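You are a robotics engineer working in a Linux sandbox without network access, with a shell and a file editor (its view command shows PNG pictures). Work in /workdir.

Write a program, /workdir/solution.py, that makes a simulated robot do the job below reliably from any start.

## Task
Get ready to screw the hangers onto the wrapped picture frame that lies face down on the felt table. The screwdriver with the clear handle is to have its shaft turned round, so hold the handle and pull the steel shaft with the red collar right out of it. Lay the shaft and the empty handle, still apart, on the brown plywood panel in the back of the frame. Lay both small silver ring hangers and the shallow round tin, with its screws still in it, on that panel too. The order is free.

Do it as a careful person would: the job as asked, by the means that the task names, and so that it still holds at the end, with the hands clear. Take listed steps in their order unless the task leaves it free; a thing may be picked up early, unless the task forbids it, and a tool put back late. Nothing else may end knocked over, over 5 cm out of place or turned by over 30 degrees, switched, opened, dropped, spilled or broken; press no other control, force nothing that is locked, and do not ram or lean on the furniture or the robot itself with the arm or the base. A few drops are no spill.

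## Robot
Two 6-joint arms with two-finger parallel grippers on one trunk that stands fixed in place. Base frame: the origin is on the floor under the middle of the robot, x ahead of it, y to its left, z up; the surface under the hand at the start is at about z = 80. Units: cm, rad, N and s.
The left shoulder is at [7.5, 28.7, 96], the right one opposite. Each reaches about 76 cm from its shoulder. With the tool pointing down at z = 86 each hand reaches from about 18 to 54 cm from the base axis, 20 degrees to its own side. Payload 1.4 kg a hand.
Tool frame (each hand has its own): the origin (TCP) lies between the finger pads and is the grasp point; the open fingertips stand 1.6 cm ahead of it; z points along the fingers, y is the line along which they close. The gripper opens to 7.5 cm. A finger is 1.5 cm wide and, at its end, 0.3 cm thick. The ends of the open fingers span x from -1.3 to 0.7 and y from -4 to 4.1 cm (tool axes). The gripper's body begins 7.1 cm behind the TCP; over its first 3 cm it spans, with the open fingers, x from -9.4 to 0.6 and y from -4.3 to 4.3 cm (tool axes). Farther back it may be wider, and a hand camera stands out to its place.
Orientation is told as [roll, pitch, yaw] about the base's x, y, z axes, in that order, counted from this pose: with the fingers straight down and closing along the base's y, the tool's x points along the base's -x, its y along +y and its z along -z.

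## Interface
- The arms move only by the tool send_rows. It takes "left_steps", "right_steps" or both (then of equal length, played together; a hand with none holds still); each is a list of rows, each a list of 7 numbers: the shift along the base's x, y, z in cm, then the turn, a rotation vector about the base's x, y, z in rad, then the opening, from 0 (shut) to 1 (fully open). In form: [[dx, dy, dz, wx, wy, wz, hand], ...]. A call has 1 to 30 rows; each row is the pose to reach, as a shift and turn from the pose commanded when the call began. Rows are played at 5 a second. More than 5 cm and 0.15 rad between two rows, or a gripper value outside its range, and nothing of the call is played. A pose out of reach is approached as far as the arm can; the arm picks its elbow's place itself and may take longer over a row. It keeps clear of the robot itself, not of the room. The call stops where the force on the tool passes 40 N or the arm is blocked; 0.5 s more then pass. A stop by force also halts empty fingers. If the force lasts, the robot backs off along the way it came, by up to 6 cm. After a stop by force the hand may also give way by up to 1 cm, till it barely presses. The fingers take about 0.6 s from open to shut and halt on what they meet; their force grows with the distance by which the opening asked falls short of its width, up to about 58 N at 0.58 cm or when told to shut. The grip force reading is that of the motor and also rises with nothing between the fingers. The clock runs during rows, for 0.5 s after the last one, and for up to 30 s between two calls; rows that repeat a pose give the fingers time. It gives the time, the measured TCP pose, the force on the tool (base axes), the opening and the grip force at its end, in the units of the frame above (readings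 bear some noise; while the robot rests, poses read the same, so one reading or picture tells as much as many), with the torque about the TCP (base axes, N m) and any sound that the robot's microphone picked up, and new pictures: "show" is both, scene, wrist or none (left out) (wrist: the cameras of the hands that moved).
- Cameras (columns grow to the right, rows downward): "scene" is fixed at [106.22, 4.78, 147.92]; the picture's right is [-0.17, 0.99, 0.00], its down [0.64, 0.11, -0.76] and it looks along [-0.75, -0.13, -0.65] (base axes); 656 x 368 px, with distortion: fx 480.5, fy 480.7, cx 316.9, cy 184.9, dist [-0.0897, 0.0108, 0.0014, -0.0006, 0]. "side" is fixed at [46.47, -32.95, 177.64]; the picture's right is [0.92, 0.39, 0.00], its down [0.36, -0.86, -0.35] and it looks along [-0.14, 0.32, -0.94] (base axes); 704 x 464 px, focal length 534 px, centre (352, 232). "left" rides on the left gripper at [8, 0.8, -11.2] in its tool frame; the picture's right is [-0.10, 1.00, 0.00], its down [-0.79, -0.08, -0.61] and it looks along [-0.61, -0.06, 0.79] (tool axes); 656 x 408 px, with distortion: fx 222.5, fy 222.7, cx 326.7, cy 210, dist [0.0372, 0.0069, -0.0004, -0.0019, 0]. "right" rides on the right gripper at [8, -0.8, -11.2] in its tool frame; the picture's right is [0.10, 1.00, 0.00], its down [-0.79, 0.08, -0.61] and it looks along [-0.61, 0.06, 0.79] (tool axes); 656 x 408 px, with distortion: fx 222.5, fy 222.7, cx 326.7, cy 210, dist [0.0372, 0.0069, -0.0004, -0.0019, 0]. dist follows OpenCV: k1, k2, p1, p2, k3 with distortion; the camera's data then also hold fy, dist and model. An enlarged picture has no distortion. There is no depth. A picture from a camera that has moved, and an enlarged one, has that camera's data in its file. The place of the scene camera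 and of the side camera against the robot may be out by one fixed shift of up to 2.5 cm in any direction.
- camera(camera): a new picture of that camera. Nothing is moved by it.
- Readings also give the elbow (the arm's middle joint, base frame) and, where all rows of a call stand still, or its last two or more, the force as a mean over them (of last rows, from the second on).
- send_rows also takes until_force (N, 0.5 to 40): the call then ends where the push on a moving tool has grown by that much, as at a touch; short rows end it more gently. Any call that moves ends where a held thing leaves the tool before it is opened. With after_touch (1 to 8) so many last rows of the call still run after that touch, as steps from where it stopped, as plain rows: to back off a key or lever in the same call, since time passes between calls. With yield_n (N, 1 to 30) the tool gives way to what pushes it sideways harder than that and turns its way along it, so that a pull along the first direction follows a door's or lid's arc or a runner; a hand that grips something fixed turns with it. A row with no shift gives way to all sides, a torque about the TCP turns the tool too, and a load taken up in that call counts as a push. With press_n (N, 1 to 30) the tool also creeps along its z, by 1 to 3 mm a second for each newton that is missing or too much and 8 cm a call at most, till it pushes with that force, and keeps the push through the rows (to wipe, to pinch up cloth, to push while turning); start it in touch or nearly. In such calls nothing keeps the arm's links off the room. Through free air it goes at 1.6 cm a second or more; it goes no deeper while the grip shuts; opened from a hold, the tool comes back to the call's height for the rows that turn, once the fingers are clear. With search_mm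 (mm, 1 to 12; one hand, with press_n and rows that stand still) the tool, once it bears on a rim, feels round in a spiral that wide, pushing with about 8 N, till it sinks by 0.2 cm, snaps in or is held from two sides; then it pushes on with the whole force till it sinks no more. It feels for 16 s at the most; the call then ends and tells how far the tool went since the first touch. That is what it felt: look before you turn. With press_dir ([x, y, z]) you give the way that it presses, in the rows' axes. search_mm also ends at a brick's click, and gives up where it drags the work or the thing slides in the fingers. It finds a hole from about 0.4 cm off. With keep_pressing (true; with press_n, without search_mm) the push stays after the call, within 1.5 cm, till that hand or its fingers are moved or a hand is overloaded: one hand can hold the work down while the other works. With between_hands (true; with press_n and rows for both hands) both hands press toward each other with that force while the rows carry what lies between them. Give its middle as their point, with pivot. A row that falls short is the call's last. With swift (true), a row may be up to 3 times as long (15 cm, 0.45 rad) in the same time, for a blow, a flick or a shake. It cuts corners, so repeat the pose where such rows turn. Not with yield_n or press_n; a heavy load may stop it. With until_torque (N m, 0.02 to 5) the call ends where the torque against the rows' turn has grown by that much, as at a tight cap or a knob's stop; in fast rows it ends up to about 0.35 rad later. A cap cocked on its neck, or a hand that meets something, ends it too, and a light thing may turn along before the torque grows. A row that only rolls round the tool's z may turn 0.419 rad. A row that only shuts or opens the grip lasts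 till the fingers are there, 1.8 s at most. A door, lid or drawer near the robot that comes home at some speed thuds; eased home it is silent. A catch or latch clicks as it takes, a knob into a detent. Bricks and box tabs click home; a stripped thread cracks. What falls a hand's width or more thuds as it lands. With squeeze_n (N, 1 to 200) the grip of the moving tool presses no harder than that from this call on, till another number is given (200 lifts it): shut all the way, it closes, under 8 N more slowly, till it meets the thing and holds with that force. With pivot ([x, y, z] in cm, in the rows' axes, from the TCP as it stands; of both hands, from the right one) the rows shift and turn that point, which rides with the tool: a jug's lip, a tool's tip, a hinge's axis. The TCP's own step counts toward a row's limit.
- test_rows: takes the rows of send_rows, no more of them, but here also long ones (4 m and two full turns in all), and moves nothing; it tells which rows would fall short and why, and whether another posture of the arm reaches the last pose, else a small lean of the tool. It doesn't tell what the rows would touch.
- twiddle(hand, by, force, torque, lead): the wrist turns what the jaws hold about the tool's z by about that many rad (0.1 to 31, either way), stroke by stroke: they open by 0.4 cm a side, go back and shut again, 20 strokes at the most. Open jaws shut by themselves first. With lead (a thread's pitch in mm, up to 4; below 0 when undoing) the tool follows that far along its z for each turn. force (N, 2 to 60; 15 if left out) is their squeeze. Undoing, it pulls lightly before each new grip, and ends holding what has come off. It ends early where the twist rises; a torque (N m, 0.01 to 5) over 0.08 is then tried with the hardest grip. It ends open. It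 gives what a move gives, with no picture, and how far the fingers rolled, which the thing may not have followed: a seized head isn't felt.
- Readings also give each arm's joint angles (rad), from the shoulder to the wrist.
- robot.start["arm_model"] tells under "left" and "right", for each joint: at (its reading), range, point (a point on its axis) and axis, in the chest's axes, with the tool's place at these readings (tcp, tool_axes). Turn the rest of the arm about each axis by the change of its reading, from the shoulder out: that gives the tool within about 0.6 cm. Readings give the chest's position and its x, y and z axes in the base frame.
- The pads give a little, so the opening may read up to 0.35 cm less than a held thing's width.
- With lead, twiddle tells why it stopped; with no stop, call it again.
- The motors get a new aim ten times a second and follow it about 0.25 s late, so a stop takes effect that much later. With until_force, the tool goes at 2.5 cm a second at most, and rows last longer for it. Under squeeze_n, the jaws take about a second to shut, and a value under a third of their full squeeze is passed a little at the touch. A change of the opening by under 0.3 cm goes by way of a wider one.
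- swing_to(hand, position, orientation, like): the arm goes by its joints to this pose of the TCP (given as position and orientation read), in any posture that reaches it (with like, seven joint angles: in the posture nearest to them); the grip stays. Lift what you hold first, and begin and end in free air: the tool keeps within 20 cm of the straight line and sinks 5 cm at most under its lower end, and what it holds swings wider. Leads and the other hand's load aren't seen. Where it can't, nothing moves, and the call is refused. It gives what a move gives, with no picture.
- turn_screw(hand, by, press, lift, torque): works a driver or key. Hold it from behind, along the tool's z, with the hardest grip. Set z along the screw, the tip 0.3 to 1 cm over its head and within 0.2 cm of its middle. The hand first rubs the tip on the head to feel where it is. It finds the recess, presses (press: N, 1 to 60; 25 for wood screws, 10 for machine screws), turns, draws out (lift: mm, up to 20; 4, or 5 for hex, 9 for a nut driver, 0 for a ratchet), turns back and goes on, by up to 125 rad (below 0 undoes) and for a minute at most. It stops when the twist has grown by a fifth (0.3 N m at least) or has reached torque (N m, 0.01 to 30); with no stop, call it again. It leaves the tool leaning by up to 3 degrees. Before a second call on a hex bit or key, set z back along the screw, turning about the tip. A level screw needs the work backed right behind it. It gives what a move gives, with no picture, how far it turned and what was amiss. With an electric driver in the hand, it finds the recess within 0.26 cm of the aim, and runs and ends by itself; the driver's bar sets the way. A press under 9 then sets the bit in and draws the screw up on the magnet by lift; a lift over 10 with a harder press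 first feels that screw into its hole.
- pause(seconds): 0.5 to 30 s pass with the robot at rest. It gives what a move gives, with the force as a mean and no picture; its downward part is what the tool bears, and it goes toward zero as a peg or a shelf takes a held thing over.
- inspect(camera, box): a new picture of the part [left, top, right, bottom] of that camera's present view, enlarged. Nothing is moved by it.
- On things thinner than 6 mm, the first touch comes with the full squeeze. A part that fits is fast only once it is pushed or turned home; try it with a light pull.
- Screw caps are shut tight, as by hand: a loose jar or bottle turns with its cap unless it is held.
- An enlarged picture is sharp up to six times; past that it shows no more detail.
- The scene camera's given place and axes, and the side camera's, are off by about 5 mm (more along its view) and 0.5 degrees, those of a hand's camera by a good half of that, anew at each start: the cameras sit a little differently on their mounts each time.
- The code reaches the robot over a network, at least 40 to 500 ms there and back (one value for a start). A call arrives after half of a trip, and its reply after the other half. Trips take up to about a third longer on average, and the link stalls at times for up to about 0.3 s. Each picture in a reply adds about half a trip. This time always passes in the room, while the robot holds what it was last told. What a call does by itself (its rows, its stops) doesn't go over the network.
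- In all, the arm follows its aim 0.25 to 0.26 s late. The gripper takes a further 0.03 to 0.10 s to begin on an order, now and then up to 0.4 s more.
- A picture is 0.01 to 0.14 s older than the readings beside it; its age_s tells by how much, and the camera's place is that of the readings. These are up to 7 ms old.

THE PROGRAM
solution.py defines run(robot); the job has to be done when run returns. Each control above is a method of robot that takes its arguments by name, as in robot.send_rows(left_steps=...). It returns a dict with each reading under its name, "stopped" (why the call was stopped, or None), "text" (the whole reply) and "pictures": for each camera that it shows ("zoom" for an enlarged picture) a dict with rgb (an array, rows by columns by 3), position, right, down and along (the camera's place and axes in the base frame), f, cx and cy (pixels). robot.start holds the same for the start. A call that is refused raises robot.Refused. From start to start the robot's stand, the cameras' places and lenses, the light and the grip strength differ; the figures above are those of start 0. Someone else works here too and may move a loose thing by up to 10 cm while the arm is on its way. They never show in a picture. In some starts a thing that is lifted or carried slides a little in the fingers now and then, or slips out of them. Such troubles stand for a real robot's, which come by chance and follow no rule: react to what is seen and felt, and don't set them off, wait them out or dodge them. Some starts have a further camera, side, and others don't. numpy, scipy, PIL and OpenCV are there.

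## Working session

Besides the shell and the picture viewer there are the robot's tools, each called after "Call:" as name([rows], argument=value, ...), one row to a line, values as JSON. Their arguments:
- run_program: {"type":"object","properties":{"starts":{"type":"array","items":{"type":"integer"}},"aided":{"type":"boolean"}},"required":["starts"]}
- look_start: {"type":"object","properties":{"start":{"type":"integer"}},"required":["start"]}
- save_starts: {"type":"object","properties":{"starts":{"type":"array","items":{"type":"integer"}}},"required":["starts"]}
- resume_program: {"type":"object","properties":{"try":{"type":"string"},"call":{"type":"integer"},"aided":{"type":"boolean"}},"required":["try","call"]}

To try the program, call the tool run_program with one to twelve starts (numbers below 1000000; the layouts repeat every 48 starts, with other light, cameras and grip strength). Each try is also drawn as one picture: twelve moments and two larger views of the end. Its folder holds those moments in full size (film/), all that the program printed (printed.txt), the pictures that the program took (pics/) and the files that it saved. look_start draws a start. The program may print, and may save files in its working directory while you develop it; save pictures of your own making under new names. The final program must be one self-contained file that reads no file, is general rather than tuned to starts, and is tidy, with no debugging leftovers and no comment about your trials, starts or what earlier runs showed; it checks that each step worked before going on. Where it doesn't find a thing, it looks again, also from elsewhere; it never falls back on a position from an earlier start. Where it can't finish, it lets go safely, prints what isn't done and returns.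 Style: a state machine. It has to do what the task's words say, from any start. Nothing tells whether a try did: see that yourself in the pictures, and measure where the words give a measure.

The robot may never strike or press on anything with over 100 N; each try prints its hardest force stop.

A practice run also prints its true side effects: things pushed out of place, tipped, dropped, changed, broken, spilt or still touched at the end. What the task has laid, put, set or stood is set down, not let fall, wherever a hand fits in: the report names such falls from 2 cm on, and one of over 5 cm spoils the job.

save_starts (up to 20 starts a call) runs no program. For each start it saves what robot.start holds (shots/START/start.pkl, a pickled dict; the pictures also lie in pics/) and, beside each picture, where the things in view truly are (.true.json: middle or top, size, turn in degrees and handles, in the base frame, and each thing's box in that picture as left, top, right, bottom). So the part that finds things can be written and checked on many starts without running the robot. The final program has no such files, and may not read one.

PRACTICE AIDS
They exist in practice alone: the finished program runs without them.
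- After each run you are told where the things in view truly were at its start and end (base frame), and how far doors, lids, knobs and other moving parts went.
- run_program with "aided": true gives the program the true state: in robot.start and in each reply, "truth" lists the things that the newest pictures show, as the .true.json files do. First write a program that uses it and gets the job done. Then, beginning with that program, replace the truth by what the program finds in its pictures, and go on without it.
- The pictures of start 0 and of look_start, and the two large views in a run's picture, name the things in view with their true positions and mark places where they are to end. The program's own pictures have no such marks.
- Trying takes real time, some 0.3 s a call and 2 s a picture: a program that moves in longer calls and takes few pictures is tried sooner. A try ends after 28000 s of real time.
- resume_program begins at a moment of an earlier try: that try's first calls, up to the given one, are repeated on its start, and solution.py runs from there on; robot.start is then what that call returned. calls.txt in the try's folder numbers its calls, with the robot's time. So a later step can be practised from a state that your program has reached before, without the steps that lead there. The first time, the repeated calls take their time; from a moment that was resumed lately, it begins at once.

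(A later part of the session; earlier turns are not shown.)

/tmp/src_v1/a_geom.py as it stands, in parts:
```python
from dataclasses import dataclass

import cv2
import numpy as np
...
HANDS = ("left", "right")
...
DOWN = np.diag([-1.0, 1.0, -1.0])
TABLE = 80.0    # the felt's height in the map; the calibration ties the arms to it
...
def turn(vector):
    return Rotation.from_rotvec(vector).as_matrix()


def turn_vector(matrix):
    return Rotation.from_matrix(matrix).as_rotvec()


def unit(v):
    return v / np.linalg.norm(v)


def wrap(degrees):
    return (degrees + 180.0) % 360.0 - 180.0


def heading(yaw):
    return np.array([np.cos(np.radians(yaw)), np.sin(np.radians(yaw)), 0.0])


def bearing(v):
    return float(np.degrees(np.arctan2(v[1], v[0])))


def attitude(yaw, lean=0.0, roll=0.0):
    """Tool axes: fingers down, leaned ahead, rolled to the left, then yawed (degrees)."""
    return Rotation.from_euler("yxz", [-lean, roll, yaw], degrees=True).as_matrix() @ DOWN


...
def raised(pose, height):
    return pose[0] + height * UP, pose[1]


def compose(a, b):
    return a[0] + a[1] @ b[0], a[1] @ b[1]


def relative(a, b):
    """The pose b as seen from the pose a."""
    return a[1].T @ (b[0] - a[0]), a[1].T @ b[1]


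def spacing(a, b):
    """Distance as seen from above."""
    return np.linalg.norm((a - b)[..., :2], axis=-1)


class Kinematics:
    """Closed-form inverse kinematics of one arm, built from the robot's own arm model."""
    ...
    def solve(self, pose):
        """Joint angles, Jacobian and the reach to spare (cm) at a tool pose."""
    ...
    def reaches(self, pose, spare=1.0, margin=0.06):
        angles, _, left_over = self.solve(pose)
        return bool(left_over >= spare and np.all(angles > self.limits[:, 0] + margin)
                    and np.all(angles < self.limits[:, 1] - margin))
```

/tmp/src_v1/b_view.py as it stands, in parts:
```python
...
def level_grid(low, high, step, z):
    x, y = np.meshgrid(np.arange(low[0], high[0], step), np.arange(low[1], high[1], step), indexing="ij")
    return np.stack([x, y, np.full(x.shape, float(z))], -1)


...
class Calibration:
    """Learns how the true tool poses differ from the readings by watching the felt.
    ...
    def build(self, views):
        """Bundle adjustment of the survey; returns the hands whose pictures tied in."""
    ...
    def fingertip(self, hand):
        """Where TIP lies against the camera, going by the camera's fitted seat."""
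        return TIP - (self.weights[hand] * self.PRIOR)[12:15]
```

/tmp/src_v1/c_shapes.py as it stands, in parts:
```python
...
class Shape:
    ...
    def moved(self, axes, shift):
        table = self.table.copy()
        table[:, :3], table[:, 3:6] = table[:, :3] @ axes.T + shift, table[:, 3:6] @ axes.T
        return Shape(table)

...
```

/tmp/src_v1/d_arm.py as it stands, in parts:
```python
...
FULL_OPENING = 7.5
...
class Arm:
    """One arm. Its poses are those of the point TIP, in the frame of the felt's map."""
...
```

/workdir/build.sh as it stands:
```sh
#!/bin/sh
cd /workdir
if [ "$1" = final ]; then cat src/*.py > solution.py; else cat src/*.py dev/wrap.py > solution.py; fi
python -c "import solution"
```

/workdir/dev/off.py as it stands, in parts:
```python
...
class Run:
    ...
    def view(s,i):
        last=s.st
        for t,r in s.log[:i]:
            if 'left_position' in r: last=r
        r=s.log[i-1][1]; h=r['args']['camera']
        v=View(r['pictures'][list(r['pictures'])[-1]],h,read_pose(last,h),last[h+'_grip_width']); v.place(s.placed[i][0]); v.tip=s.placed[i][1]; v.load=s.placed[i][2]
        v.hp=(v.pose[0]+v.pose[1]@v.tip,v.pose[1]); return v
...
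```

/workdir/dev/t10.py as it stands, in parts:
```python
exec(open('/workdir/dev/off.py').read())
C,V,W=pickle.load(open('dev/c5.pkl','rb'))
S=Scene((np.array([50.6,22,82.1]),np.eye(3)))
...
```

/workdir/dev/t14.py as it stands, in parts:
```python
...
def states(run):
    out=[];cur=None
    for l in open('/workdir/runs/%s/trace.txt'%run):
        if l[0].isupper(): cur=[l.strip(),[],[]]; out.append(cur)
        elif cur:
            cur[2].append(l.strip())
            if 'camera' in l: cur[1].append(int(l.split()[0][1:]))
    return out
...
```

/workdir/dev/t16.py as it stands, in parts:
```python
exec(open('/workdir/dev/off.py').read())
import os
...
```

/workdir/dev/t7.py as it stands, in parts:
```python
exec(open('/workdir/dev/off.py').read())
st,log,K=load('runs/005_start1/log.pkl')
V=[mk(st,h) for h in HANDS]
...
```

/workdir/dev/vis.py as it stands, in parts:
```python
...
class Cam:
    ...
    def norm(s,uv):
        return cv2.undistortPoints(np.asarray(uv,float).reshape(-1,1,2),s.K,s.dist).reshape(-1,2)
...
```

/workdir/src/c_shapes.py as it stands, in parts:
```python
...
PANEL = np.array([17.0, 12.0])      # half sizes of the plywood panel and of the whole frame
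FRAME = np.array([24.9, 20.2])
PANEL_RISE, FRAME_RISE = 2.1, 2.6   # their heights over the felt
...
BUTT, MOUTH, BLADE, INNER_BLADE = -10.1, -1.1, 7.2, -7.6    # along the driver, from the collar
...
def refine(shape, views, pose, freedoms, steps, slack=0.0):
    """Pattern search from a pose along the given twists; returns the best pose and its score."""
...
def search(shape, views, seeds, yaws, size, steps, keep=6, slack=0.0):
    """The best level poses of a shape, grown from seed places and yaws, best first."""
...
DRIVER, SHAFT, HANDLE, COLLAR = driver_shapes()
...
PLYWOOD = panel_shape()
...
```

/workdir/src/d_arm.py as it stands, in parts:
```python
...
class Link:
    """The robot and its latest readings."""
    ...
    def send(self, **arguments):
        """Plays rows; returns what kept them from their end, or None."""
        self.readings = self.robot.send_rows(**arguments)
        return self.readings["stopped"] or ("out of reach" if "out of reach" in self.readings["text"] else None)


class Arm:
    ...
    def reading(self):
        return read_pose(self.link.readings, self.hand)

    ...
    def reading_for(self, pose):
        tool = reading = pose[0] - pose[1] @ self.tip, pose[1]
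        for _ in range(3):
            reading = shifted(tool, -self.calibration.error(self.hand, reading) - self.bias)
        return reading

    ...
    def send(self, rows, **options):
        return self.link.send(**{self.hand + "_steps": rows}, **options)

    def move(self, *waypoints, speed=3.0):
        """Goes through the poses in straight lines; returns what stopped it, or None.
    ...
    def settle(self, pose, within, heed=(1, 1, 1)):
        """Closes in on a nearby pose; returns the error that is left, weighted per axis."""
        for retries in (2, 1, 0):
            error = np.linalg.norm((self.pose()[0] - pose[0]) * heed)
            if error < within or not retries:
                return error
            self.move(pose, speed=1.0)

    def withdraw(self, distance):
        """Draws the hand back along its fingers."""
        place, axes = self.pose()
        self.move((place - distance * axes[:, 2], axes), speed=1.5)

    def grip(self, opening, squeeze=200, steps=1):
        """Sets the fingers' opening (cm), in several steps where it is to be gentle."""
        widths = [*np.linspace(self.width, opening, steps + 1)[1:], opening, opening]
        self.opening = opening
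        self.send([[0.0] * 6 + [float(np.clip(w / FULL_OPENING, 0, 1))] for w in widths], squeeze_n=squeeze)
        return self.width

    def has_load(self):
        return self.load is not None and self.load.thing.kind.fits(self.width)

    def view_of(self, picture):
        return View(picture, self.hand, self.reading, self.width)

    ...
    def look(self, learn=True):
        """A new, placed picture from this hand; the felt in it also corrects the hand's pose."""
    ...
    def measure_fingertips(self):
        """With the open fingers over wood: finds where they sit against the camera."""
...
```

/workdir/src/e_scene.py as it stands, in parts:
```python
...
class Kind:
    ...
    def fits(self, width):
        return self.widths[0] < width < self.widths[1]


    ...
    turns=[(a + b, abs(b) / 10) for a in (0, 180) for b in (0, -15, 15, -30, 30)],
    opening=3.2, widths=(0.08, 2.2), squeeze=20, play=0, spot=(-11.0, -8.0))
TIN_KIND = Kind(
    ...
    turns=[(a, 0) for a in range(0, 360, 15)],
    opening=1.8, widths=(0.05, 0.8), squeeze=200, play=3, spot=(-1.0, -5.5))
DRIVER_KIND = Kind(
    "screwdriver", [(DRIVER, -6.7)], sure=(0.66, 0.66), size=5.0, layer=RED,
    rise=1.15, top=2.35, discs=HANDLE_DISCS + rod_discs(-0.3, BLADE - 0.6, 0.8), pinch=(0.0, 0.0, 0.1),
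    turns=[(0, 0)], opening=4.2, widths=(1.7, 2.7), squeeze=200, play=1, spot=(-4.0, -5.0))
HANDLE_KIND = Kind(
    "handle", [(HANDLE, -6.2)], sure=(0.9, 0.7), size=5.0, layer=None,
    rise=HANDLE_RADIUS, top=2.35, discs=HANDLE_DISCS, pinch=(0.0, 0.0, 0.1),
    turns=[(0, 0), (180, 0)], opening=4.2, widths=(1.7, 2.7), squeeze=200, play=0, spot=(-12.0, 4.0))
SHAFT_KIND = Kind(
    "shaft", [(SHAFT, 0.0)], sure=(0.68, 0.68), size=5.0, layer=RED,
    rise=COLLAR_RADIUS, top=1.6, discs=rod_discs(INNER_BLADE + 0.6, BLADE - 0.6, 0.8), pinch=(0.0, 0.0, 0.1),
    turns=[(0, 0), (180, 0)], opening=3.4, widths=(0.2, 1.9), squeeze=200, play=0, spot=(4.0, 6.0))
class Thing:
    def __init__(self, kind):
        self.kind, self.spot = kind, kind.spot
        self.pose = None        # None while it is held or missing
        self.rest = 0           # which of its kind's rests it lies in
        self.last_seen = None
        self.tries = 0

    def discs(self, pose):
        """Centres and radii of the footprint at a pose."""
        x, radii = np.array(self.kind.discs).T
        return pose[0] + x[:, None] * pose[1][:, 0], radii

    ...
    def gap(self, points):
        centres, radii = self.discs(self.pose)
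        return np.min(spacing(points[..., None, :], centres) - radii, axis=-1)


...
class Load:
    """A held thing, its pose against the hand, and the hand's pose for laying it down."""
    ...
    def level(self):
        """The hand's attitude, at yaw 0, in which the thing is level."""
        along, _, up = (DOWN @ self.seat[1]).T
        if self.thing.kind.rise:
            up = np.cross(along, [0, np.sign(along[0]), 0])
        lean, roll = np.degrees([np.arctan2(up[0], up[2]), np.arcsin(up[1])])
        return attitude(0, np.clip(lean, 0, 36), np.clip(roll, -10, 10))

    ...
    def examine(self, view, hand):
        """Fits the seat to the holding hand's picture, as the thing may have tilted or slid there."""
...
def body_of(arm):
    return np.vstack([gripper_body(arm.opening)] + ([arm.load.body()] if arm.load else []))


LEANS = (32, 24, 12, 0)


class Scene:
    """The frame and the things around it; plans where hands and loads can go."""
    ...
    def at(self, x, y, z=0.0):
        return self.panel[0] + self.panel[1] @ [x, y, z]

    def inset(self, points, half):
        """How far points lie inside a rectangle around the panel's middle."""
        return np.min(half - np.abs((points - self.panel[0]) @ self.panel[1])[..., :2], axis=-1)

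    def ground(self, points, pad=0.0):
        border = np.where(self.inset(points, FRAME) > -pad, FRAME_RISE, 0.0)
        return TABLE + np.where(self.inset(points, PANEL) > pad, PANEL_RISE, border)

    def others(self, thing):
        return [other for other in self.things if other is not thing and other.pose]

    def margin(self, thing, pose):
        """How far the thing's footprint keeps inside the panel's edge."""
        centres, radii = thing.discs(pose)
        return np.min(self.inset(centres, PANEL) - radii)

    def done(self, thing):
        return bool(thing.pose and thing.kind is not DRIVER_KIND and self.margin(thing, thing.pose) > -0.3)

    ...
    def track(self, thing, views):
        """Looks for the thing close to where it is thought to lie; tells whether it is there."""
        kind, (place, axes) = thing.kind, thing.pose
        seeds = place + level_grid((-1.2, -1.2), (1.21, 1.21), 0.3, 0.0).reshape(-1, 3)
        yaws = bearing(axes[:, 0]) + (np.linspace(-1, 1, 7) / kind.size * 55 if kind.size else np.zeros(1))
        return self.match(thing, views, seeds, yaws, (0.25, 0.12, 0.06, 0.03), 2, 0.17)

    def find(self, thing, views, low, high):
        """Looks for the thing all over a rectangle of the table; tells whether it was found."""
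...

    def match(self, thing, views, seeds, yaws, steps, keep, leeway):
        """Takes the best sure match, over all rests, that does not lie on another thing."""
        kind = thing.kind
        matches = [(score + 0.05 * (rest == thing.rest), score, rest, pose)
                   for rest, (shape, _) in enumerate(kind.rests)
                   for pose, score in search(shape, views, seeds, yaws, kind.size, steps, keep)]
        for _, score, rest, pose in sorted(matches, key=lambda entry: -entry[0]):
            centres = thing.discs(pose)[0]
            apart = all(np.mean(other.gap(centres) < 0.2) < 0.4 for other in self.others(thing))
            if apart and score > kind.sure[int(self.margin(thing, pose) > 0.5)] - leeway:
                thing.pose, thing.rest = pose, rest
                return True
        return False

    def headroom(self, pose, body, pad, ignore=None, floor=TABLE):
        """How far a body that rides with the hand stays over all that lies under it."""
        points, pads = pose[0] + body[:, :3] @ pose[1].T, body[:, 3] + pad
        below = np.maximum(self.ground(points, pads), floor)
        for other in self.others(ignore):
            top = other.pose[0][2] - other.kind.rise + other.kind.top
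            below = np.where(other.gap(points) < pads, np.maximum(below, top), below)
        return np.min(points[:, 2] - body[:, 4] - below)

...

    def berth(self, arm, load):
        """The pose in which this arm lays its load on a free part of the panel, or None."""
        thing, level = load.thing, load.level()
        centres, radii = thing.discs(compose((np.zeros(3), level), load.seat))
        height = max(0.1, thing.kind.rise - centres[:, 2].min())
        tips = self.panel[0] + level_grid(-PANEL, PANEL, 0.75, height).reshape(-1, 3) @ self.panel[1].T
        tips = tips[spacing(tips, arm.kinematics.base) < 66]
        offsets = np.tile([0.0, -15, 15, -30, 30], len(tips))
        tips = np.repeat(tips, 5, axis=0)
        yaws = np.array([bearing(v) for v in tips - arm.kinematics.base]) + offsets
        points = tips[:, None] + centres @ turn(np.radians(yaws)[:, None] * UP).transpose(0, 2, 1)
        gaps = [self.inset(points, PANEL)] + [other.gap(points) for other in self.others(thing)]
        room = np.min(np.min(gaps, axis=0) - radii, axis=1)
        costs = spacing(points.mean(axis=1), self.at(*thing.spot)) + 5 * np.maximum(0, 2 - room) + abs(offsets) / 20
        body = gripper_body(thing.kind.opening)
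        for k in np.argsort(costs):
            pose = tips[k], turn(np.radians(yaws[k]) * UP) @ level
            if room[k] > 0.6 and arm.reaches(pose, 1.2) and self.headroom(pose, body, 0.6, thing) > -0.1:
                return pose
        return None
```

```bash
cd /workdir && python - <<'E'
p='src/e_scene.py'; s=open(p).read()
s=s.replace('''        self.pose = None        # None while it is held or missing
        self.rest = 0           # which of its kind's rests it lies in
        self.last_seen = None
''','''        self.pose = None        # where it is thought to lie; None while it is held
        self.seen = False       # whether the latest look for it bore that out
        self.rest = 0           # which of its kind's rests it lies in
''')
s=s.replace("return bool(thing.pose and thing.kind is not DRIVER_KIND and self.margin(thing, thing.pose) > -0.3)","return thing.seen and thing.kind is not DRIVER_KIND and self.margin(thing, thing.pose) > -0.3")
s=s.replace('''            apart = all(np.mean(other.gap(centres) < 0.2) < 0.4 for other in self.others(thing))
            if apart and score > kind.sure[int(self.margin(thing, pose) > 0.5)] - leeway:
                thing.pose, thing.rest = pose, rest
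                return True
        return False
''','''            apart = all(np.mean(other.gap(centres) < 0.2) < 0.4 for other in self.others(thing) if other.seen)
            if apart and score > kind.sure[int(self.margin(thing, pose) > 0.5)] - leeway:
                thing.pose, thing.rest, thing.seen = pose, rest, True
                return True
        thing.seen = False
        return False
''')
open(p,'w').write(s)
p='src/a_geom.py'; s=open(p).read()
s=s.replace("from dataclasses import dataclass\n","from dataclasses import dataclass\nfrom itertools import islice\n")
open(p,'w').write(s)
E
cat > src/f_job.py <<'E'


# ---------------------------------------------------------------- the job

REST = {"left": ((22, 30, 102), (0, 15)), "right": ((24, -36, 101), (0, 15))}
SURVEY = {      # places and attitudes from which the hand cameras overlook the table
    "left": [((42, 4, 92), (0, 15, -40)), ((42, -4, 93), (-75, 20, 15)), ((40, 2, 95), (-50, 15)),
             ((40, 16, 98), (0, 5))],
    "right": [((33, -32, 97), (-15, 5)), ((44, -28, 95), (40, 10)), ((52, -18, 93), (90, 15, -15)),
              ((46, -14, 94), (0, 10)), ((38, -12, 94), (-10, 15, 35)), ((36, -12, 98), (20, 5)),
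              ((37, 2, 95), (50, 15))]}
SPARE_SPOT = (9.0, -2.0)    # a part of the panel that is in nothing's way
LEG = 9                     # poses of a route after which a load is checked
MOST_TRIES, MOST_STATES = 10, 400


class Job:
    """The state machine: every state is a method that returns the next state, or None at the end."""

    def __init__(self, robot):
        self.link = Link(robot)
        chest = np.array(robot.start["chest position"])
        self.calibration = Calibration({hand: Kinematics(robot.start["arm_model"][hand], chest) for hand in HANDS})
        self.arms = self.left, self.right = [Arm(self.link, hand, self.calibration) for hand in HANDS]
        self.views = [arm.view_of(robot.start["pictures"][arm.hand]) for arm in self.arms]
        self.surveys = 0
        self.scene = None
        self.arm = self.thing = None    # the working arm and what it works on
        self.hold = self.berth = None   # the planned pinch, against the thing, and the pose for laying it
        self.collar = None              # the shaft's pose in the held screwdriver
        self.loosened = False           # whether the shaft has left its catch

    def run(self):
        state = self.survey
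        try:
            for _ in range(MOST_STATES):
                state = state()
                if state is None:
                    break
        except self.link.robot.Refused as refusal:
            print("The robot refused a call:", refusal)
        self.finish()

    # ---- movements that several states use

    def travel(self, arm, goal):
        """Takes an empty hand to a pose, over all that lies on the table."""
        arm.bias = np.zeros(6)
        arm.move(*self.scene.route(arm, goal) if self.scene else [goal])

    def rest(self, arm):
        place, angles = REST[arm.hand]
        if not arm.load and np.linalg.norm(arm.pose()[0] - place) > 3:
            self.travel(arm, (np.array(place, float), attitude(*angles)))

    def use(self, arm):
        """Makes this the working arm and gets the other one out of its way."""
        self.arm = arm
        self.rest(self.left if arm is self.right else self.right)

    def by_nearness(self, point):
        return sorted(self.arms, key=lambda arm: spacing(point, arm.kinematics.base))

    def overlook(self, point, height, swing=0.0):
        """Pictures of the surroundings of a point: one, from as near as an arm can get, or none."""
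        arm = self.by_nearness(point)[0]
        natural = bearing(point - arm.kinematics.base)
        above = np.r_[point[:2], self.scene.ground(point) + height]
        for back in range(3, 30, 3):
            for lean in (5, 15, 25, 32):
                pose = above - back * heading(natural), attitude(natural + swing, lean)
                if arm.reaches(pose):
                    self.use(arm)
                    self.travel(arm, pose)
                    return [arm.look()]
        return []

    def sight(self):
        """Whether the working hand sees its thing about where it is thought to lie."""
        return self.scene.track(self.thing, [self.arm.look()])

    def holding(self, stop):
        """Whether the working hand still has its load after a move; notes how the load now sits."""
        arm, kind = self.arm, self.thing.kind
        if stop:
            arm.grip(0, kind.squeeze, 3)
        if arm.has_load() and kind.play:
            arm.load.examine(arm.look(learn=False), arm.pose())
        return arm.has_load()

    def haul(self, goal, go_on, arrive):
        """One leg of the loaded hand's way to a goal; returns the state that follows."""
        self.arm.bias = np.zeros(6)
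        route = self.scene.route(self.arm, goal)
        if not self.holding(self.arm.move(*route[:LEG], speed=1.5)):
            return self.lost
        return go_on if spacing(self.arm.pose()[0], goal[0]) > 2.5 or len(route) > LEG else arrive

    # ---- states: getting to know the table

    def survey(self):
        """Pictures from both hands; the felt in them shows where the hands really are."""
        if self.surveys == 3:
            return None
        shift = self.surveys * np.array([-1.5, -2.0, 1.0])
        self.surveys += 1
        for arm in self.arms:
            self.use(arm)
            for place, angles in SURVEY[arm.hand]:
                arm.move((place + shift, attitude(*angles)))
                self.views.append(arm.look(learn=False))
        tied = self.calibration.build(self.views)
        return self.find_panel if all(tied.count(hand) >= 3 for hand in HANDS) else self.survey

    def find_panel(self):
        seeds = level_grid((30, -10), (66, 40), 2, TABLE + PANEL_RISE).reshape(-1, 3)
        matches = search(PLYWOOD, self.views, seeds, np.arange(-40, 41, 8.0), 15, (1, 0.5, 0.25, 0.12), 2, 0.35)
        if not matches or matches[0][1] < 0.45:
            return self.survey
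        self.scene = Scene(matches[0][0])
        return self.find_things

    def find_things(self):
        """First places for all things, and the fingertips' true seats, seen against the panel."""
        scene, views = self.scene, [view for view in self.views if view.hand == "right"]
        for thing in scene.things:
            scene.find(thing, views, scene.low, scene.at(FRAME[0], 2 - FRAME[1])[:2])
        for arm in self.arms:
            arm.tip = self.calibration.fingertip(arm.hand)
        self.travel(self.right, (scene.at(-10, -7, 7), attitude(50, 25)))
        self.right.measure_fingertips()
        return self.choose

    def choose(self):
        """What is held is laid down first; then comes the next thing that is not on the panel."""
        for arm in self.arms:
            if arm.load:
                self.use(arm)
                self.thing = arm.load.thing
                return self.carry
        for thing in self.scene.things:
            if thing.tries < MOST_TRIES and not self.scene.done(thing):
                self.thing = thing
                thing.tries += 1
                return self.plan if thing.seen else self.seek
        return self.review

    def seek(self):
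        """Looks for a missing thing: around its last place first, then over the whole table."""
        scene, thing = self.scene, self.thing
        stops = [scene.at(x, y) for y in (-52, -38, -24, -10, 5) for x in (-10, 6)]
        if thing.pose:
            last = thing.middle()
            around = [last + 7 * heading(angle) for angle in (180, 270, 0, 90)]
            stops = [last, *around] + sorted(stops, key=lambda stop: spacing(stop, last))
        for stop in stops:
            middle = np.clip(stop[:2], scene.low + 8, scene.high - 8)
            views = self.overlook(np.r_[middle, TABLE], 11.0, 25.0 * (thing.tries % 3 - 1))
            if scene.find(thing, views, middle - 14, middle + 14):
                return self.choose
        thing.tries += 3
        return self.choose

    # ---- states: moving one thing

    def plan(self):
        """Picks the arm and the pinch from which the thing can also be laid on the panel."""
        scene, thing = self.scene, self.thing
        arms = [self.right] if thing.kind is DRIVER_KIND else self.by_nearness(thing.middle())
        holds = [(arm, pose) for arm in arms for pose in islice(scene.holds(thing, arm), 12)]
        for arm, pose in holds:
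            self.berth = scene.berth(arm, Load(thing, relative(pose, thing.pose)))
            if self.berth or thing.kind is DRIVER_KIND:
                self.use(arm)
                self.hold = relative(thing.pose, pose)
                return self.approach
        if holds and any(map(scene.done, scene.others(thing))):
            return self.make_room
        thing.seen = False
        return self.choose

    def make_room(self):
        """No free place is in reach: what lies nearest to the thing's best spot is laid farther off."""
        spot = self.scene.at(*self.thing.spot)
        self.thing = min(filter(self.scene.done, self.scene.others(self.thing)), key=lambda other: other.gap(spot))
        self.thing.spot = SPARE_SPOT
        return self.plan

    def approach(self):
        """Hovers over the thing and checks that it lies as the plan has it."""
        thing = self.thing
        planned, rest = thing.pose, thing.rest
        self.arm.opening = thing.kind.opening
        self.travel(self.arm, raised(compose(planned, self.hold), 4.0))
        agrees = self.sight() and thing.rest == rest and spacing(planned[0], thing.pose[0]) < 1.0
        return self.grasp if agrees else self.choose

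    def grasp(self):
        """Goes down around the thing, checks it once more between the fingers and shuts them."""
        arm, thing, kind = self.arm, self.thing, self.thing.kind
        goal = compose(thing.pose, self.hold)
        arm.settle(raised(goal, kind.top + 0.8), 0.28, heed=(1, 1, 0.35))
        if arm.move(goal, speed=0.7) or not self.sight():
            return self.back_off
        if arm.settle(compose(thing.pose, self.hold), 0.25) > 0.7:
            return self.back_off
        seat = relative(arm.pose(), thing.pose)
        if not kind.fits(arm.grip(0, kind.squeeze, 3)):
            return self.back_off
        arm.load, thing.pose, thing.seen = Load(thing, seat, self.berth), None, False
        return self.lift

    def back_off(self):
        """Opens and draws back; the thing is then looked for anew."""
        self.arm.grip(self.thing.kind.opening, steps=3)
        self.arm.withdraw(5.0)
        self.thing.seen = False
        return self.choose

    def lift(self):
        if not self.holding(self.arm.move(raised(self.arm.pose(), 2.0), speed=0.7)):
            return self.lost
        return self.present if self.thing.kind is DRIVER_KIND else self.carry

    def lost(self):
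        """The load is gone: it is to be sought below where the hand is."""
        arm, thing = self.arm, self.thing
        thing.pose, arm.load = self.scene.laid(thing, compose(arm.pose(), arm.load.seat)), None
        return self.back_off

    def carry(self):
        load = self.arm.load
        load.berth = self.scene.berth(self.arm, load) or load.berth
        return self.haul(raised(load.berth, 1.2), self.carry, self.set_down) if load.berth else self.put_aside

    def put_aside(self):
        """The load is to be laid down right where it is."""
        pose = self.arm.pose()
        self.arm.load.berth = raised(pose, -self.scene.headroom(pose, body_of(self.arm), 0.0))
        return self.set_down

    def set_down(self):
        """Lowers the load till it bears, opens slowly and looks at the result."""
        arm, thing, berth = self.arm, self.thing, self.arm.load.berth
        arm.settle(raised(berth, 1.2), 0.4, heed=(1, 1, 0.35))
        arm.move(raised(berth, -0.25), speed=0.4)
        if arm.pose()[0][2] > berth[0][2] + 0.3:
            arm.move(raised(berth, -0.25), speed=0.3)
        thing.pose, arm.load = self.scene.laid(thing, compose(arm.pose(), arm.load.seat)), None
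        arm.grip(arm.width + 0.7, steps=3)
        arm.grip(min(arm.width + 1.0, thing.kind.opening), steps=2)
        arm.withdraw(5.0)
        self.sight()
        return self.choose

    # ---- states: taking the screwdriver apart

    def present(self):
        """The right hand holds the screwdriver low over the panel, rolled to make room for the left."""
        load = self.right.load
        axes = attitude(8, 0, 45) @ DOWN @ load.level()
        return self.haul((self.scene.at(-4.3, -4.2, 3.9) - axes @ load.seat[0], axes), self.present, self.eye_collar)

    def steel_hold(self, short=0.0):
        """The left hand's pose on the steel in front of the collar, or that far short of it."""
        place, axis = self.collar[0], self.collar[1][:, 0]
        axes = turn(np.cross(heading(bearing(axis)), axis)) @ attitude(bearing(axis), 15, -45)
        inward = unit(axes[:, 2] - axis * (axes[:, 2] @ axis))
        return place + 2.6 * axis + (1.2 - short) * inward, axes

    def eye_collar(self):
        """The left hand looks at the collar from two sides, wherever along the axis it now sits."""
        left, right = self.left, self.right
        self.thing.tries += 1
        self.collar = place, axes = compose(right.pose(), right.load.seat)
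        left.opening = FULL_OPENING
        self.travel(left, (self.scene.at(-4, 3, 11), attitude(0, 15)))
        left.measure_fingertips()
        views = [left.look(learn=False)]
        left.opening = 3.2
        left.move(self.steel_hold(9.0), self.steel_hold(5.0))
        views.append(left.look(learn=False))
        freedoms = [np.r_[way, 0, 0, 0] for way in axes.T] + [np.r_[0, 0, 0, way / 12] for way in axes.T[1:]]
        steps = 0.5, 0.4, 0.3, 0.2, 0.2, 0.1, 0.1, 0.05
        collar, score = max((refine(COLLAR, views, (place + out * axes[:, 0], axes), freedoms, steps)
                             for out in np.arange(-1.5, 7, 1.5)), key=lambda fit: fit[1])
        if right.has_load() and score > 0.55 and self.thing.tries < MOST_TRIES:
            self.collar = collar
            return self.pinch_steel
        if self.loosened and score <= 0.55:
            return self.part
        self.use(right)
        return self.put_aside if right.has_load() else self.lost

    def pinch_steel(self):
        left = self.left
        left.move(self.steel_hold(3.0), speed=1.0)
        left.move(self.steel_hold(), speed=0.8)
        left.settle(self.steel_hold(), 0.3)
        seat = relative(left.pose(), self.collar)
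        if not 0.25 < left.grip(0, steps=3) < 0.9:
            return self.release_steel
        left.load = Load(Thing(SHAFT_KIND), seat)
        return self.pull

    def release_steel(self):
        self.left.load = None
        self.left.grip(3.2, steps=3)
        self.left.withdraw(5.0)
        return self.eye_collar

    def pull(self):
        """The hands part along the shaft till they are farther apart than it sticks in the handle."""
        left, right, axis = self.left, self.right, self.collar[1][:, 0]
        start = (left.reading[0] - right.reading[0]) @ axis
        steps = np.outer([0.8, 1.6, 2.4], np.r_[axis, 0, 0, 0, 0])
        for _ in range(8):
            if self.link.send(left_steps=steps.tolist(), right_steps=(-0.25 * steps).tolist()):
                left.grip(0, steps=3)
            self.loosened |= "pop" in self.link.readings["text"]
            if not (left.has_load() and right.has_load()):
                break
            if (left.reading[0] - right.reading[0]) @ axis - start > MOUTH - INNER_BLADE + 3:
                return self.part
        if right.has_load() or not left.has_load():
            return self.release_steel
        return self.part if self.loosened else self.hand_over

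    def hand_over(self):
        """The handle has slipped off with the shaft still fast in it: the left hand lays both down."""
        self.right.load, self.left.load.thing = None, self.thing
        self.right.grip(DRIVER_KIND.opening)
        self.right.withdraw(5.0)
        self.use(self.left)
        return self.put_aside

    def part(self):
        """From here on there are two things; one that its hand has lost lies somewhere below."""
        self.scene.things[:1] = parts = Thing(SHAFT_KIND), Thing(HANDLE_KIND)
        for arm, thing in zip(self.arms, parts):
            if arm.has_load():
                arm.load = Load(thing, arm.load.seat)
            else:
                thing.pose, arm.load = self.scene.laid(thing, self.collar), None
                arm.withdraw(4.0)
        return self.choose

    # ---- states: the end

    def review(self):
        """A last look at every thing on the panel; one that is not there any more is taken up again."""
        scene, views = self.scene, []
        laid = list(filter(scene.done, scene.things))
        for thing in laid:
            if not scene.track(thing, views):
                views = self.overlook(thing.middle(), 9.0)
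                scene.track(thing, views)
        return None if all(map(scene.done, laid)) else self.choose

    def finish(self):
        """Lays down whatever is still held, takes the hands away and tells how things stand."""
        for arm in self.arms:
            if arm.load:
                self.arm, self.thing = arm, arm.load.thing
                self.put_aside()
                self.set_down()
            self.rest(arm)
        if self.scene is None:
            print("Not done: the frame was not found, and nothing was moved.")
            return
        undone = [thing.kind.name for thing in self.scene.things if not self.scene.done(thing)]
        print("Not done: " + ", ".join(undone) if undone else "Done.")


def run(robot):
    Job(robot).run()
E
cat > dev/wrap.py <<'E'


import pickle as _pk, time as _time, traceback as _tb
class Rec:
    """dev only: records every call"""
    def __init__(s,robot): s._r=robot; s.start=robot.start; s.Refused=robot.Refused; s.log=[]; s.tag=''; s.out=open('trace.txt','w'); s.states=[]; s.odd=[]
    def __getattr__(s,n):
        def f(**k):
            if 'HOOK' in globals(): HOOK(s,n,k)
            r=getattr(s._r,n)(**k); d=dict(r); d['args']=k; d['call']=n; s.log.append((s.tag,d))
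            if n=='send_rows':
                if r['stopped'] or 'out of reach' in r['text']: s.odd.append('%s#%d:%s'%(s.tag,len(s.log),'left' if 'left the tool' in r['text'] else (r['stopped'] or 'reach')[:60]))
                for h in HANDS:
                    if h+'_steps' in k: s.say('  #%d'%len(s.log),h[0],'t',r['time'],'n',len(k[h+'_steps']),r[h+'_position'],'F',r[h+'_ft_force'],'w',r[h+'_grip_width'],r[h+'_grasp_force'],('STOP '+r['stopped']) if r['stopped'] else '',*['!!'+l for l in r['text'].split('\n') if 'reach' in l or 'sound' in l or 'heard' in l])
            else: s.say('  #%d'%len(s.log),n,k.get('camera'))
            return r
        return f
    def say(s,*a): print(*a,file=s.out,flush=True)
np.set_printoptions(precision=2,suppress=True,linewidth=170)
_STATES='survey find_panel find_things choose seek plan make_room approach grasp back_off lift lost carry put_aside set_down present eye_collar pinch_steel release_steel pull hand_over part review finish'.split()
_EXTRA=[]
def run(robot):
    rb=Rec(robot); G=globals(); placed={}; found=[]; undo=[]
    def patch(o,n,after,before=None):
        f=getattr(o,n) if not isinstance(o,dict) else o[n]
        def g(*a,**k):
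            if before: before(*a)
            t=_time.process_time(); r=f(*a,**k); after(r,_time.process_time()-t,*a); return r
        put=(lambda v:o.__setitem__(n,v)) if isinstance(o,dict) else (lambda v:setattr(o,n,v))
        put(g); undo.append(lambda:put(f))
    ps=lambda p:'%s y%.0f'%(p[0],bearing(p[1][:,0]))
    patch(G,'search',lambda r,t,*a: found.append(r))
    def seen(r,t,s,th,*a):
        m=sorted([(sc,k,p) for k,f in enumerate(found) for p,sc in f],key=lambda e:-e[0])
        rb.say('    SEE',th.kind.name,r,'rest',th.rest,*['%.2f/%d@%s'%(sc,k,ps(p)) for sc,k,p in m[:2]],'%.1fs'%t)
    patch(Scene,'match',seen,lambda *a: found.clear())
    patch(Scene,'berth',lambda r,t,s,arm,l: rb.say('    berth',l.thing.kind.name,r and (r[0],round(bearing(r[1][:,1])-90),round(np.degrees(np.arccos(-r[1][2,2])))),'%.1fs'%t))
    patch(Arm,'settle',lambda r,t,s,p,*a: rb.say('    settle',s.pose()[0]-p[0]))
    patch(Arm,'move',lambda r,t,s,*p: rb.say('    miss',s.pose()[0]-p[-1][0],'room %.2f'%job.scene.headroom(s.pose(),body_of(s),0.,floor=82.6) if s.load else ''))
    patch(Arm,'measure_fingertips',lambda r,t,s: rb.say('    tip',s.tip,s.calibration.fingertip(s.hand)))
    patch(Arm,'look',lambda r,t,s: placed.__setitem__(len(rb.log),(r.pose,s.tip,s.load and (s.load.thing.kind.name,s.load.seat))))
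    patch(G,'refine',lambda r,t,sh,v,p,fr,*a: rb.tag in('lift','carry','present','eye_collar') and rb.say('    FIT %.2f'%r[1],r[0][0]-p[0],'deg',np.degrees(turn_vector(r[0][1]@p[1].T))))
    patch(Calibration,'build',lambda r,t,*a: rb.say('    tied',r.count('left'),r.count('right'),'%.1fs'%t))
    def enter(n):
        def f(j):
            rb.tag=n; rb.states.append(n)
            if n in ('seek','lost','back_off','make_room','put_aside','release_steel','hand_over'): rb.odd.append(n+':'+j.thing.kind.name)
            if n!='choose': rb.say(n.upper(),j.thing and j.thing.kind.name,j.arm and j.arm.hand,j.arm and j.arm.pose()[0])
            if n=='find_things': rb.say('    panel',ps(j.scene.panel))
            if len(rb.log)>700 and n!='finish': raise RuntimeError('dev: too long')
        return f
    for n in _STATES+_EXTRA:
        if hasattr(Job,n): patch(Job,n,lambda *a:0,enter(n))
    job=rb.job=Job(rb)
    try: job.run()
    except Exception:
        rb.say(_tb.format_exc()); print('EXC',_tb.format_exc()[-400:])
    finally:
        for u in undo: u()
        if rb.odd: print(*rb.odd[:14])
        _pk.dump((rb.start,rb.log),open('log.pkl','wb'))
        _pk.dump((placed,job.scene and job.scene.panel),open('placed.pkl','wb'))
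E
./build.sh && cat > dev/t9.py <<'E'
exec(open('/workdir/dev/off.py').read())
C,V,W=pickle.load(open('dev/c5.pkl','rb'))
st,log,K=load('runs/005_start1/log.pkl')
class RB: start=st
lk=Link(RB); C.kinematics=K
L,R=[Arm(lk,h,C) for h in HANDS]
S=Scene((np.array([50.6,22,82.1]),np.eye(3)))
RV=[v for v in V if v.hand=='right']
for th in S.things:
    t=time.time(); print(th.kind.name,S.find(th,RV,S.low,(76,4)),th.pose and th.pose[0],th.rest,time.time()-t)
P0=[t.pose for t in S.things]
for d in ([0,0,0],[1,1,0],[0,-5,0],[-5,-5,0]):
  S=Scene((np.array([50.6,22,82.1])+d,np.eye(3))); print('shift',d)
  for th,p in zip(S.things,P0): th.pose=(p[0]+d,p[1]); th.seen=True
  for th in S.things:
    t=time.time(); pose=next(S.holds(th,R))
    if th.kind is DRIVER_KIND: th.kind=HANDLE_KIND; th.spot=HANDLE_KIND.spot
    ld=Load(th,relative(pose,th.pose)); b=S.berth(R,ld); th.pose=None
    R.load=ld; R.opening=0; R.pose=lambda: raised(pose,1.8)
    rt=S.route(R,raised(b,1.2))
    th.pose=S.laid(th,compose(b,ld.seat)); print('  ',th.kind.name,'berth',b[0],round(bearing(b[1][:,1])-90),th.middle()-S.panel[0],'margin %.1f'%S.margin(th,th.pose),'gap %.1f'%min(np.min(o.gap(th.discs(th.pose)[0])-th.discs(th.pose)[1]) for o in S.others(th)),'z',np.array([min(p[0][2] for p in rt),max(p[0][2] for p in rt)]),len(rt),all(R.reaches(p,0) for p in rt),'%.1fs'%(time.time()-t))
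E
python dev/t9.py
```

```text
screwdriver True [58.35 -6.91 81.15] 0 1.5099992752075195
tin True [ 48.26 -23.08  80.  ] 0 0.7197444438934326
hanger True [45.32 -8.89 80.  ] 0 7.891359806060791
hanger True [52.37 -7.03 80.  ] 0 7.572629928588867
shift [0, 0, 0]
   handle berth [38.1  21.25 82.33] 58 [-11.92   0.18   1.17] margin 1.9 gap 27.0 z [83.53 84.28] 23 True 0.2s
   tin berth [48.6  13.   82.45] 45 [-4.67 -5.94  0.  ] margin 1.9 gap 3.9 z [83.65 84.25] 23 True 0.2s
   hanger berth [38.85 14.5  82.25] 54 [-12.28  -8.22   0.  ] margin 2.2 gap 2.3 z [83.45 84.05] 15 True 0.0sTraceback (most recent call last):
  File "/workdir/dev/t9.py", line 20, in <module>
    rt=S.route(R,raised(b,1.2))
                 ~~~~~~^^^^^^^
  File "/workdir/src/a_geom.py", line 67, in raised
    return pose[0] + height * UP, pose[1]
           ~~~~^^^
TypeError: 'NoneType' object is not subscriptable
```

```bash
cd /workdir && python - <<'E'
p='src/e_scene.py'; s=open(p).read()
a=s.index('    def match('); b=s.index('    def headroom')
s=s[:a]+'''    def match(self, thing, views, seeds, yaws, steps, keep, leeway):
        """Takes the best sure match that does not lie on another thing; its last rest comes first."""
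        kind, best, bonus = thing.kind, 0.0, 0.05
        for rest in np.roll(range(len(kind.rests)), -thing.rest):
            for pose, score in search(kind.rests[rest][0], views, seeds, yaws, kind.size, steps, keep):
                centres = thing.discs(pose)[0]
                apart = all(np.mean(other.gap(centres) < 0.2) < 0.4 for other in self.others(thing) if other.seen)
                least = kind.sure[int(self.margin(thing, pose) > 0.5)] - leeway
                if apart and score > least and score + bonus > best:
                    thing.pose, thing.rest, best = pose, rest, score + bonus
            if best > 0.95:
                break
            bonus = 0.0
        thing.seen = best > 0
        return thing.seen

'''+s[b:]
s=s.replace("spot=(-11.0, -8.0)","spot=(-15.0, -9.0)").replace("spot=(-1.0, -5.5)","spot=(2.0, -7.0)").replace("spot=(-12.0, 4.0)","spot=(-15.0, 6.0)")
open(p,'w').write(s)
E
python dev/t9.py
```

```text
screwdriver True [58.35 -6.91 81.15] 0 1.451763391494751
tin True [ 48.26 -23.08  80.  ] 0 0.6956295967102051
hanger True [45.32 -8.89 80.  ] 0 1.5976910591125488
hanger True [52.37 -7.03 80.  ] 0 1.6311655044555664
shift [0, 0, 0]
   handle berth [38.1  21.25 82.33] 58 [-11.92   0.18   1.17] margin 1.9 gap 27.0 z [83.53 84.28] 23 True 0.1s
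   tin berth [48.6  13.   82.45] 45 [-4.67 -5.94  0.  ] margin 1.9 gap 3.9 z [83.65 84.25] 23 True 0.2s
   hanger berth [37.35 14.5  82.25] 55 [-13.77  -8.24   0.  ] margin 1.9 gap 2.6 z [83.45 84.05] 15 True 0.0s
   hanger berth [40.35 13.   82.25] 21 [-11.09  -9.33   0.  ] margin 1.5 gap 0.7 z [83.45 85.15] 14 True 0.0s
shift [1, 1, 0]
   handle berth [39.1  20.75 82.44] 57 [-11.9   -1.33   1.17] margin 1.9 gap 25.6 z [83.64 84.41] 22 True 0.2s
   tin berth [48.1  13.25 82.45] 31 [-5.31 -6.12  0.  ] margin 1.7 gap 2.7 z [83.65 84.25] 22 True 0.2s
   hanger berth [39.1  14.75 82.25] 24 [-13.33  -8.61   0.  ] margin 2.0 gap 2.1 z [83.45 84.05] 15 True 0.0sTraceback (most recent call last):
  File "/workdir/dev/t9.py", line 20, in <module>
    rt=S.route(R,raised(b,1.2))
                 ~~~~~~^^^^^^^
  File "/workdir/src/a_geom.py", line 67, in raised
    return pose[0] + height * UP, pose[1]
           ~~~~^^^
TypeError: 'NoneType' object is not subscriptable
```

```bash
cd /workdir && python - <<'E'
p='src/e_scene.py'; s=open(p).read()
s=s.replace('''    def berth(self, arm, load):
        """The pose in which this arm lays its load on a free part of the panel, or None."""''','''    def berth(self, arm, load, least=TIGHT):
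        """The pose in which this arm lays its load on the panel with that much room around it, or None."""''')
s=s.replace("gaps = [self.inset(points, PANEL)] +","gaps = [self.inset(points, PANEL) + 0.4] +")
s=s.replace("costs = spacing(points.mean(axis=1), self.at(*thing.spot)) + 5 * np.maximum(0, 2 - room) + abs(offsets) / 20",
"costs = spacing(points.mean(axis=1), self.at(*thing.spot)) + 12 * np.maximum(0, 2 - room) + abs(offsets) / 20")
s=s.replace("if room[k] > 0.6 and","if room[k] > least and")
s=s.replace("LEANS = (32, 24, 12, 0)\n","LEANS = (32, 24, 12, 0)\nROOMY, TIGHT = 1.6, 0.9     # the room that is wanted around a laid thing, and that will do\n")
open(p,'w').write(s)
p='src/f_job.py'; s=open(p).read()
s=s.replace('''        for arm, pose in holds:
            self.berth = scene.berth(arm, Load(thing, relative(pose, thing.pose)))
''','''        for room, (arm, pose) in product((ROOMY, TIGHT), holds):
            self.berth = scene.berth(arm, Load(thing, relative(pose, thing.pose)), room)
''')
open(p,'w').write(s)
p='src/a_geom.py'; s=open(p).read()
s=s.replace("import islice","import islice, product")
open(p,'w').write(s)
p='dev/wrap.py'; s=open(p).read()
s=s.replace("lambda r,t,s,arm,l: rb.say('    berth'","lambda r,t,s,arm,l,*a: r and rb.say('    berth'")
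open(p,'w').write(s)
p='dev/t9.py'; s=open(p).read()
s=s.replace("t=time.time(); pose=next(S.holds(th,R))","t=time.time(); H=[(a,p) for a in (R0,L) for p in islice(S.holds(th,a),12)]; R,pose=next(((a,p) for rm,(a,p) in product((ROOMY,TIGHT),H) if th.kind is DRIVER_KIND or S.berth(a,Load(th,relative(p,th.pose)),rm)))")
s=s.replace("P0=","R0=R; P0=").replace("th.kind.name,'berth'","th.kind.name,R.hand,'berth'")
open(p,'w').write(s)
E
python dev/t9.py; ./build.sh
```

```text
screwdriver True [58.35 -6.91 81.15] 0 1.80326509475708
tin True [ 48.26 -23.08  80.  ] 0 0.9071617126464844
hanger True [45.32 -8.89 80.  ] 0 1.753025770187378
hanger True [52.37 -7.03 80.  ] 0 1.6906750202178955
shift [0, 0, 0]
   handle right berth [38.1  21.25 82.33] 58 [-11.92   0.18   1.17] margin 1.9 gap 27.0 z [83.53 84.28] 23 True 0.2s
   tin right berth [48.6  12.25 82.45] 30 [-3.75 -6.09  0.  ] margin 1.8 gap 4.8 z [83.65 84.25] 22 True 0.5s
   hanger right berth [37.35 14.5  82.25] 55 [-13.77  -8.24   0.  ] margin 1.9 gap 2.6 z [83.45 84.05] 15 True 0.1s
   hanger right berth [41.1  13.   82.25] 36 [-10.23  -9.53   0.  ] margin 1.1 gap 1.5 z [83.45 84.95] 14 True 0.8s
shift [1, 1, 0]
   handle right berth [39.1  20.75 82.44] 57 [-11.9   -1.33   1.17] margin 1.9 gap 25.6 z [83.64 84.41] 22 True 0.2s
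   tin right berth [48.1  13.25 82.45] 31 [-5.31 -6.12  0.  ] margin 1.7 gap 2.7 z [83.65 84.25] 22 True 0.5s
   hanger right berth [39.1  14.75 82.25] 24 [-13.33  -8.61   0.  ] margin 2.0 gap 2.1 z [83.45 84.05] 15 True 0.2sTraceback (most recent call last):
  File "/workdir/dev/t9.py", line 16, in <module>
    t=time.time(); H=[(a,p) for a in (R0,L) for p in islice(S.holds(th,a),12)]; R,pose=next(((a,p) for rm,(a,p) in product((ROOMY,TIGHT),H) if th.kind is DRIVER_KIND or S.berth(a,Load(th,relative(p,th.pose)),rm)))
                                                                                       ~~~~^^^^^^^^^^^^^^^^^^^^^^^^^^^^^^^^^^^^^^^^^^^^^^^^^^^^^^^^^^^^^^^^^^^^^^^^^^^^^^^^^^^^^^^^^^^^^^^^^^^^^^^^^^^^^^^^^^^^^^^^^^
StopIteration
```

```bash
cd /workdir && cat > dev/t20.py <<'E'
exec(open('/workdir/dev/t9.py').read().split("R0=R")[0])
print(L.kinematics.base,R.kinematics.base)
for th in S.things[2:]:
    for a in (L,R):
        print(th.pose[0],a.hand,[(round(bearing(p[1][:,1])-90),round(np.degrees(np.arccos(-p[1][2,2]))),round(a.kinematics.solve(a.reading_for(raised(p,5)))[2],1)) for p in islice(S.holds(th,a),8)])
E
python dev/t20.py | tail -5 | sed 's/np.float64//g'; for r in runs/007_*; do grep -h panel $r/trace.txt; done; python - <<'E'
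import pickle,numpy as np
for s in range(0,20,2):
    st=pickle.load(open('/workdir/shots/%d/start.pkl'%s,'rb')); m=st['arm_model']
    print(s,st['chest position'],np.round(m['right']['point'][0],1),np.round(m['left']['point'][0],1))
E
```

```text
[ 6.   29.99 96.01] [  6.   -30.01  96.01]
[45.32 -8.89 80.  ] left [(0, 32, (1.9)), (-15, 32, (3.3)), (-30, 32, (4.2)), (-30, 24, (0.7))]
[45.32 -8.89 80.  ] right [(0, 32, (13.9)), (15, 32, (14.8)), (0, 24, (10.7)), (-15, 32, (12.4)), (30, 32, (15.0)), (15, 24, (11.3)), (-15, 24, (9.8)), (0, 12, (6.1))]
[52.37 -7.03 80.  ] left []
[52.37 -7.03 80.  ] right [(0, 32, (7.4)), (15, 32, (8.1)), (0, 24, (4.1)), (-15, 32, (6.0)), (15, 24, (4.6)), (30, 32, (8.3)), (-15, 24, (3.3)), (-30, 32, (4.0))]
    panel [50.12 23.13 82.1 ] y1
    panel [49.5 18.  82.1] y0
    panel [49.75 24.5  82.1 ] y2
    panel [50.25 17.63 82.1 ] y-0
    panel [49.25 24.13 82.1 ] y2
    panel [50.25 16.75 82.1 ] y-1
    panel [49.62 17.87 82.1 ] y0
    panel [50.25 16.5  82.1 ] y-1
0 [0.0, -0.0, 95.99] [  6.  -30.   -4.1] [ 6.  30.  -4.1]
2 [-0.01, 0.0, 95.99] [  6.  -30.   -4.1] [ 6.  30.  -4.1]
4 [-0.03, 0.01, 96.01] [  6.  -30.   -4.1] [ 6.  30.  -4.1]
6 [0.0, 0.01, 96.01] [  6.  -30.   -4.1] [ 6.  30.  -4.1]
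8 [-0.01, -0.0, 95.99] [  6.  -30.   -4.1] [ 6.  30.  -4.1]
10 [0.01, 0.01, 96.0] [  6.  -30.   -4.1] [ 6.  30.  -4.1]
12 [-0.01, 0.01, 96.0] [  6.  -30.   -4.1] [ 6.  30.  -4.1]
14 [-0.0, -0.01, 96.01] [  6.  -30.   -4.1] [ 6.  30.  -4.1]
16 [-0.0, 0.02, 96.0] [  6.  -30.   -4.1] [ 6.  30.  -4.1]
18 [-0.01, -0.0, 95.99] [  6.  -30.   -4.1] [ 6.  30.  -4.1]
```

```bash
cd /workdir && python - <<'E'
p='src/f_job.py'; s=open(p).read()
s=s.replace('''        for thing in self.scene.things:
            if thing.tries < MOST_TRIES and not self.scene.done(thing):
                self.thing = thing
                thing.tries += 1
                return self.plan if thing.seen else self.seek
        return self.review
''','''        waiting = [thing for thing in self.scene.things if thing.tries < MOST_TRIES and not self.scene.done(thing)]
        if not waiting:
            return self.review
        self.thing = min(waiting, key=self.turn_of)
        self.thing.tries += 1
        return self.plan if self.thing.seen else self.seek
''')
s=s.replace('''    def overlook(''','''    def turn_of(self, thing):
        """Missing things come first, then the screwdriver, then what the left arm can least help with."""
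        distance = spacing(thing.middle(), self.left.kinematics.base) if thing.seen else 0.0
        return thing.seen, thing.kind is not DRIVER_KIND, -distance

    def overlook(''')
open(p,'w').write(s)
E
./build.sh
```

```text
(no output)
```

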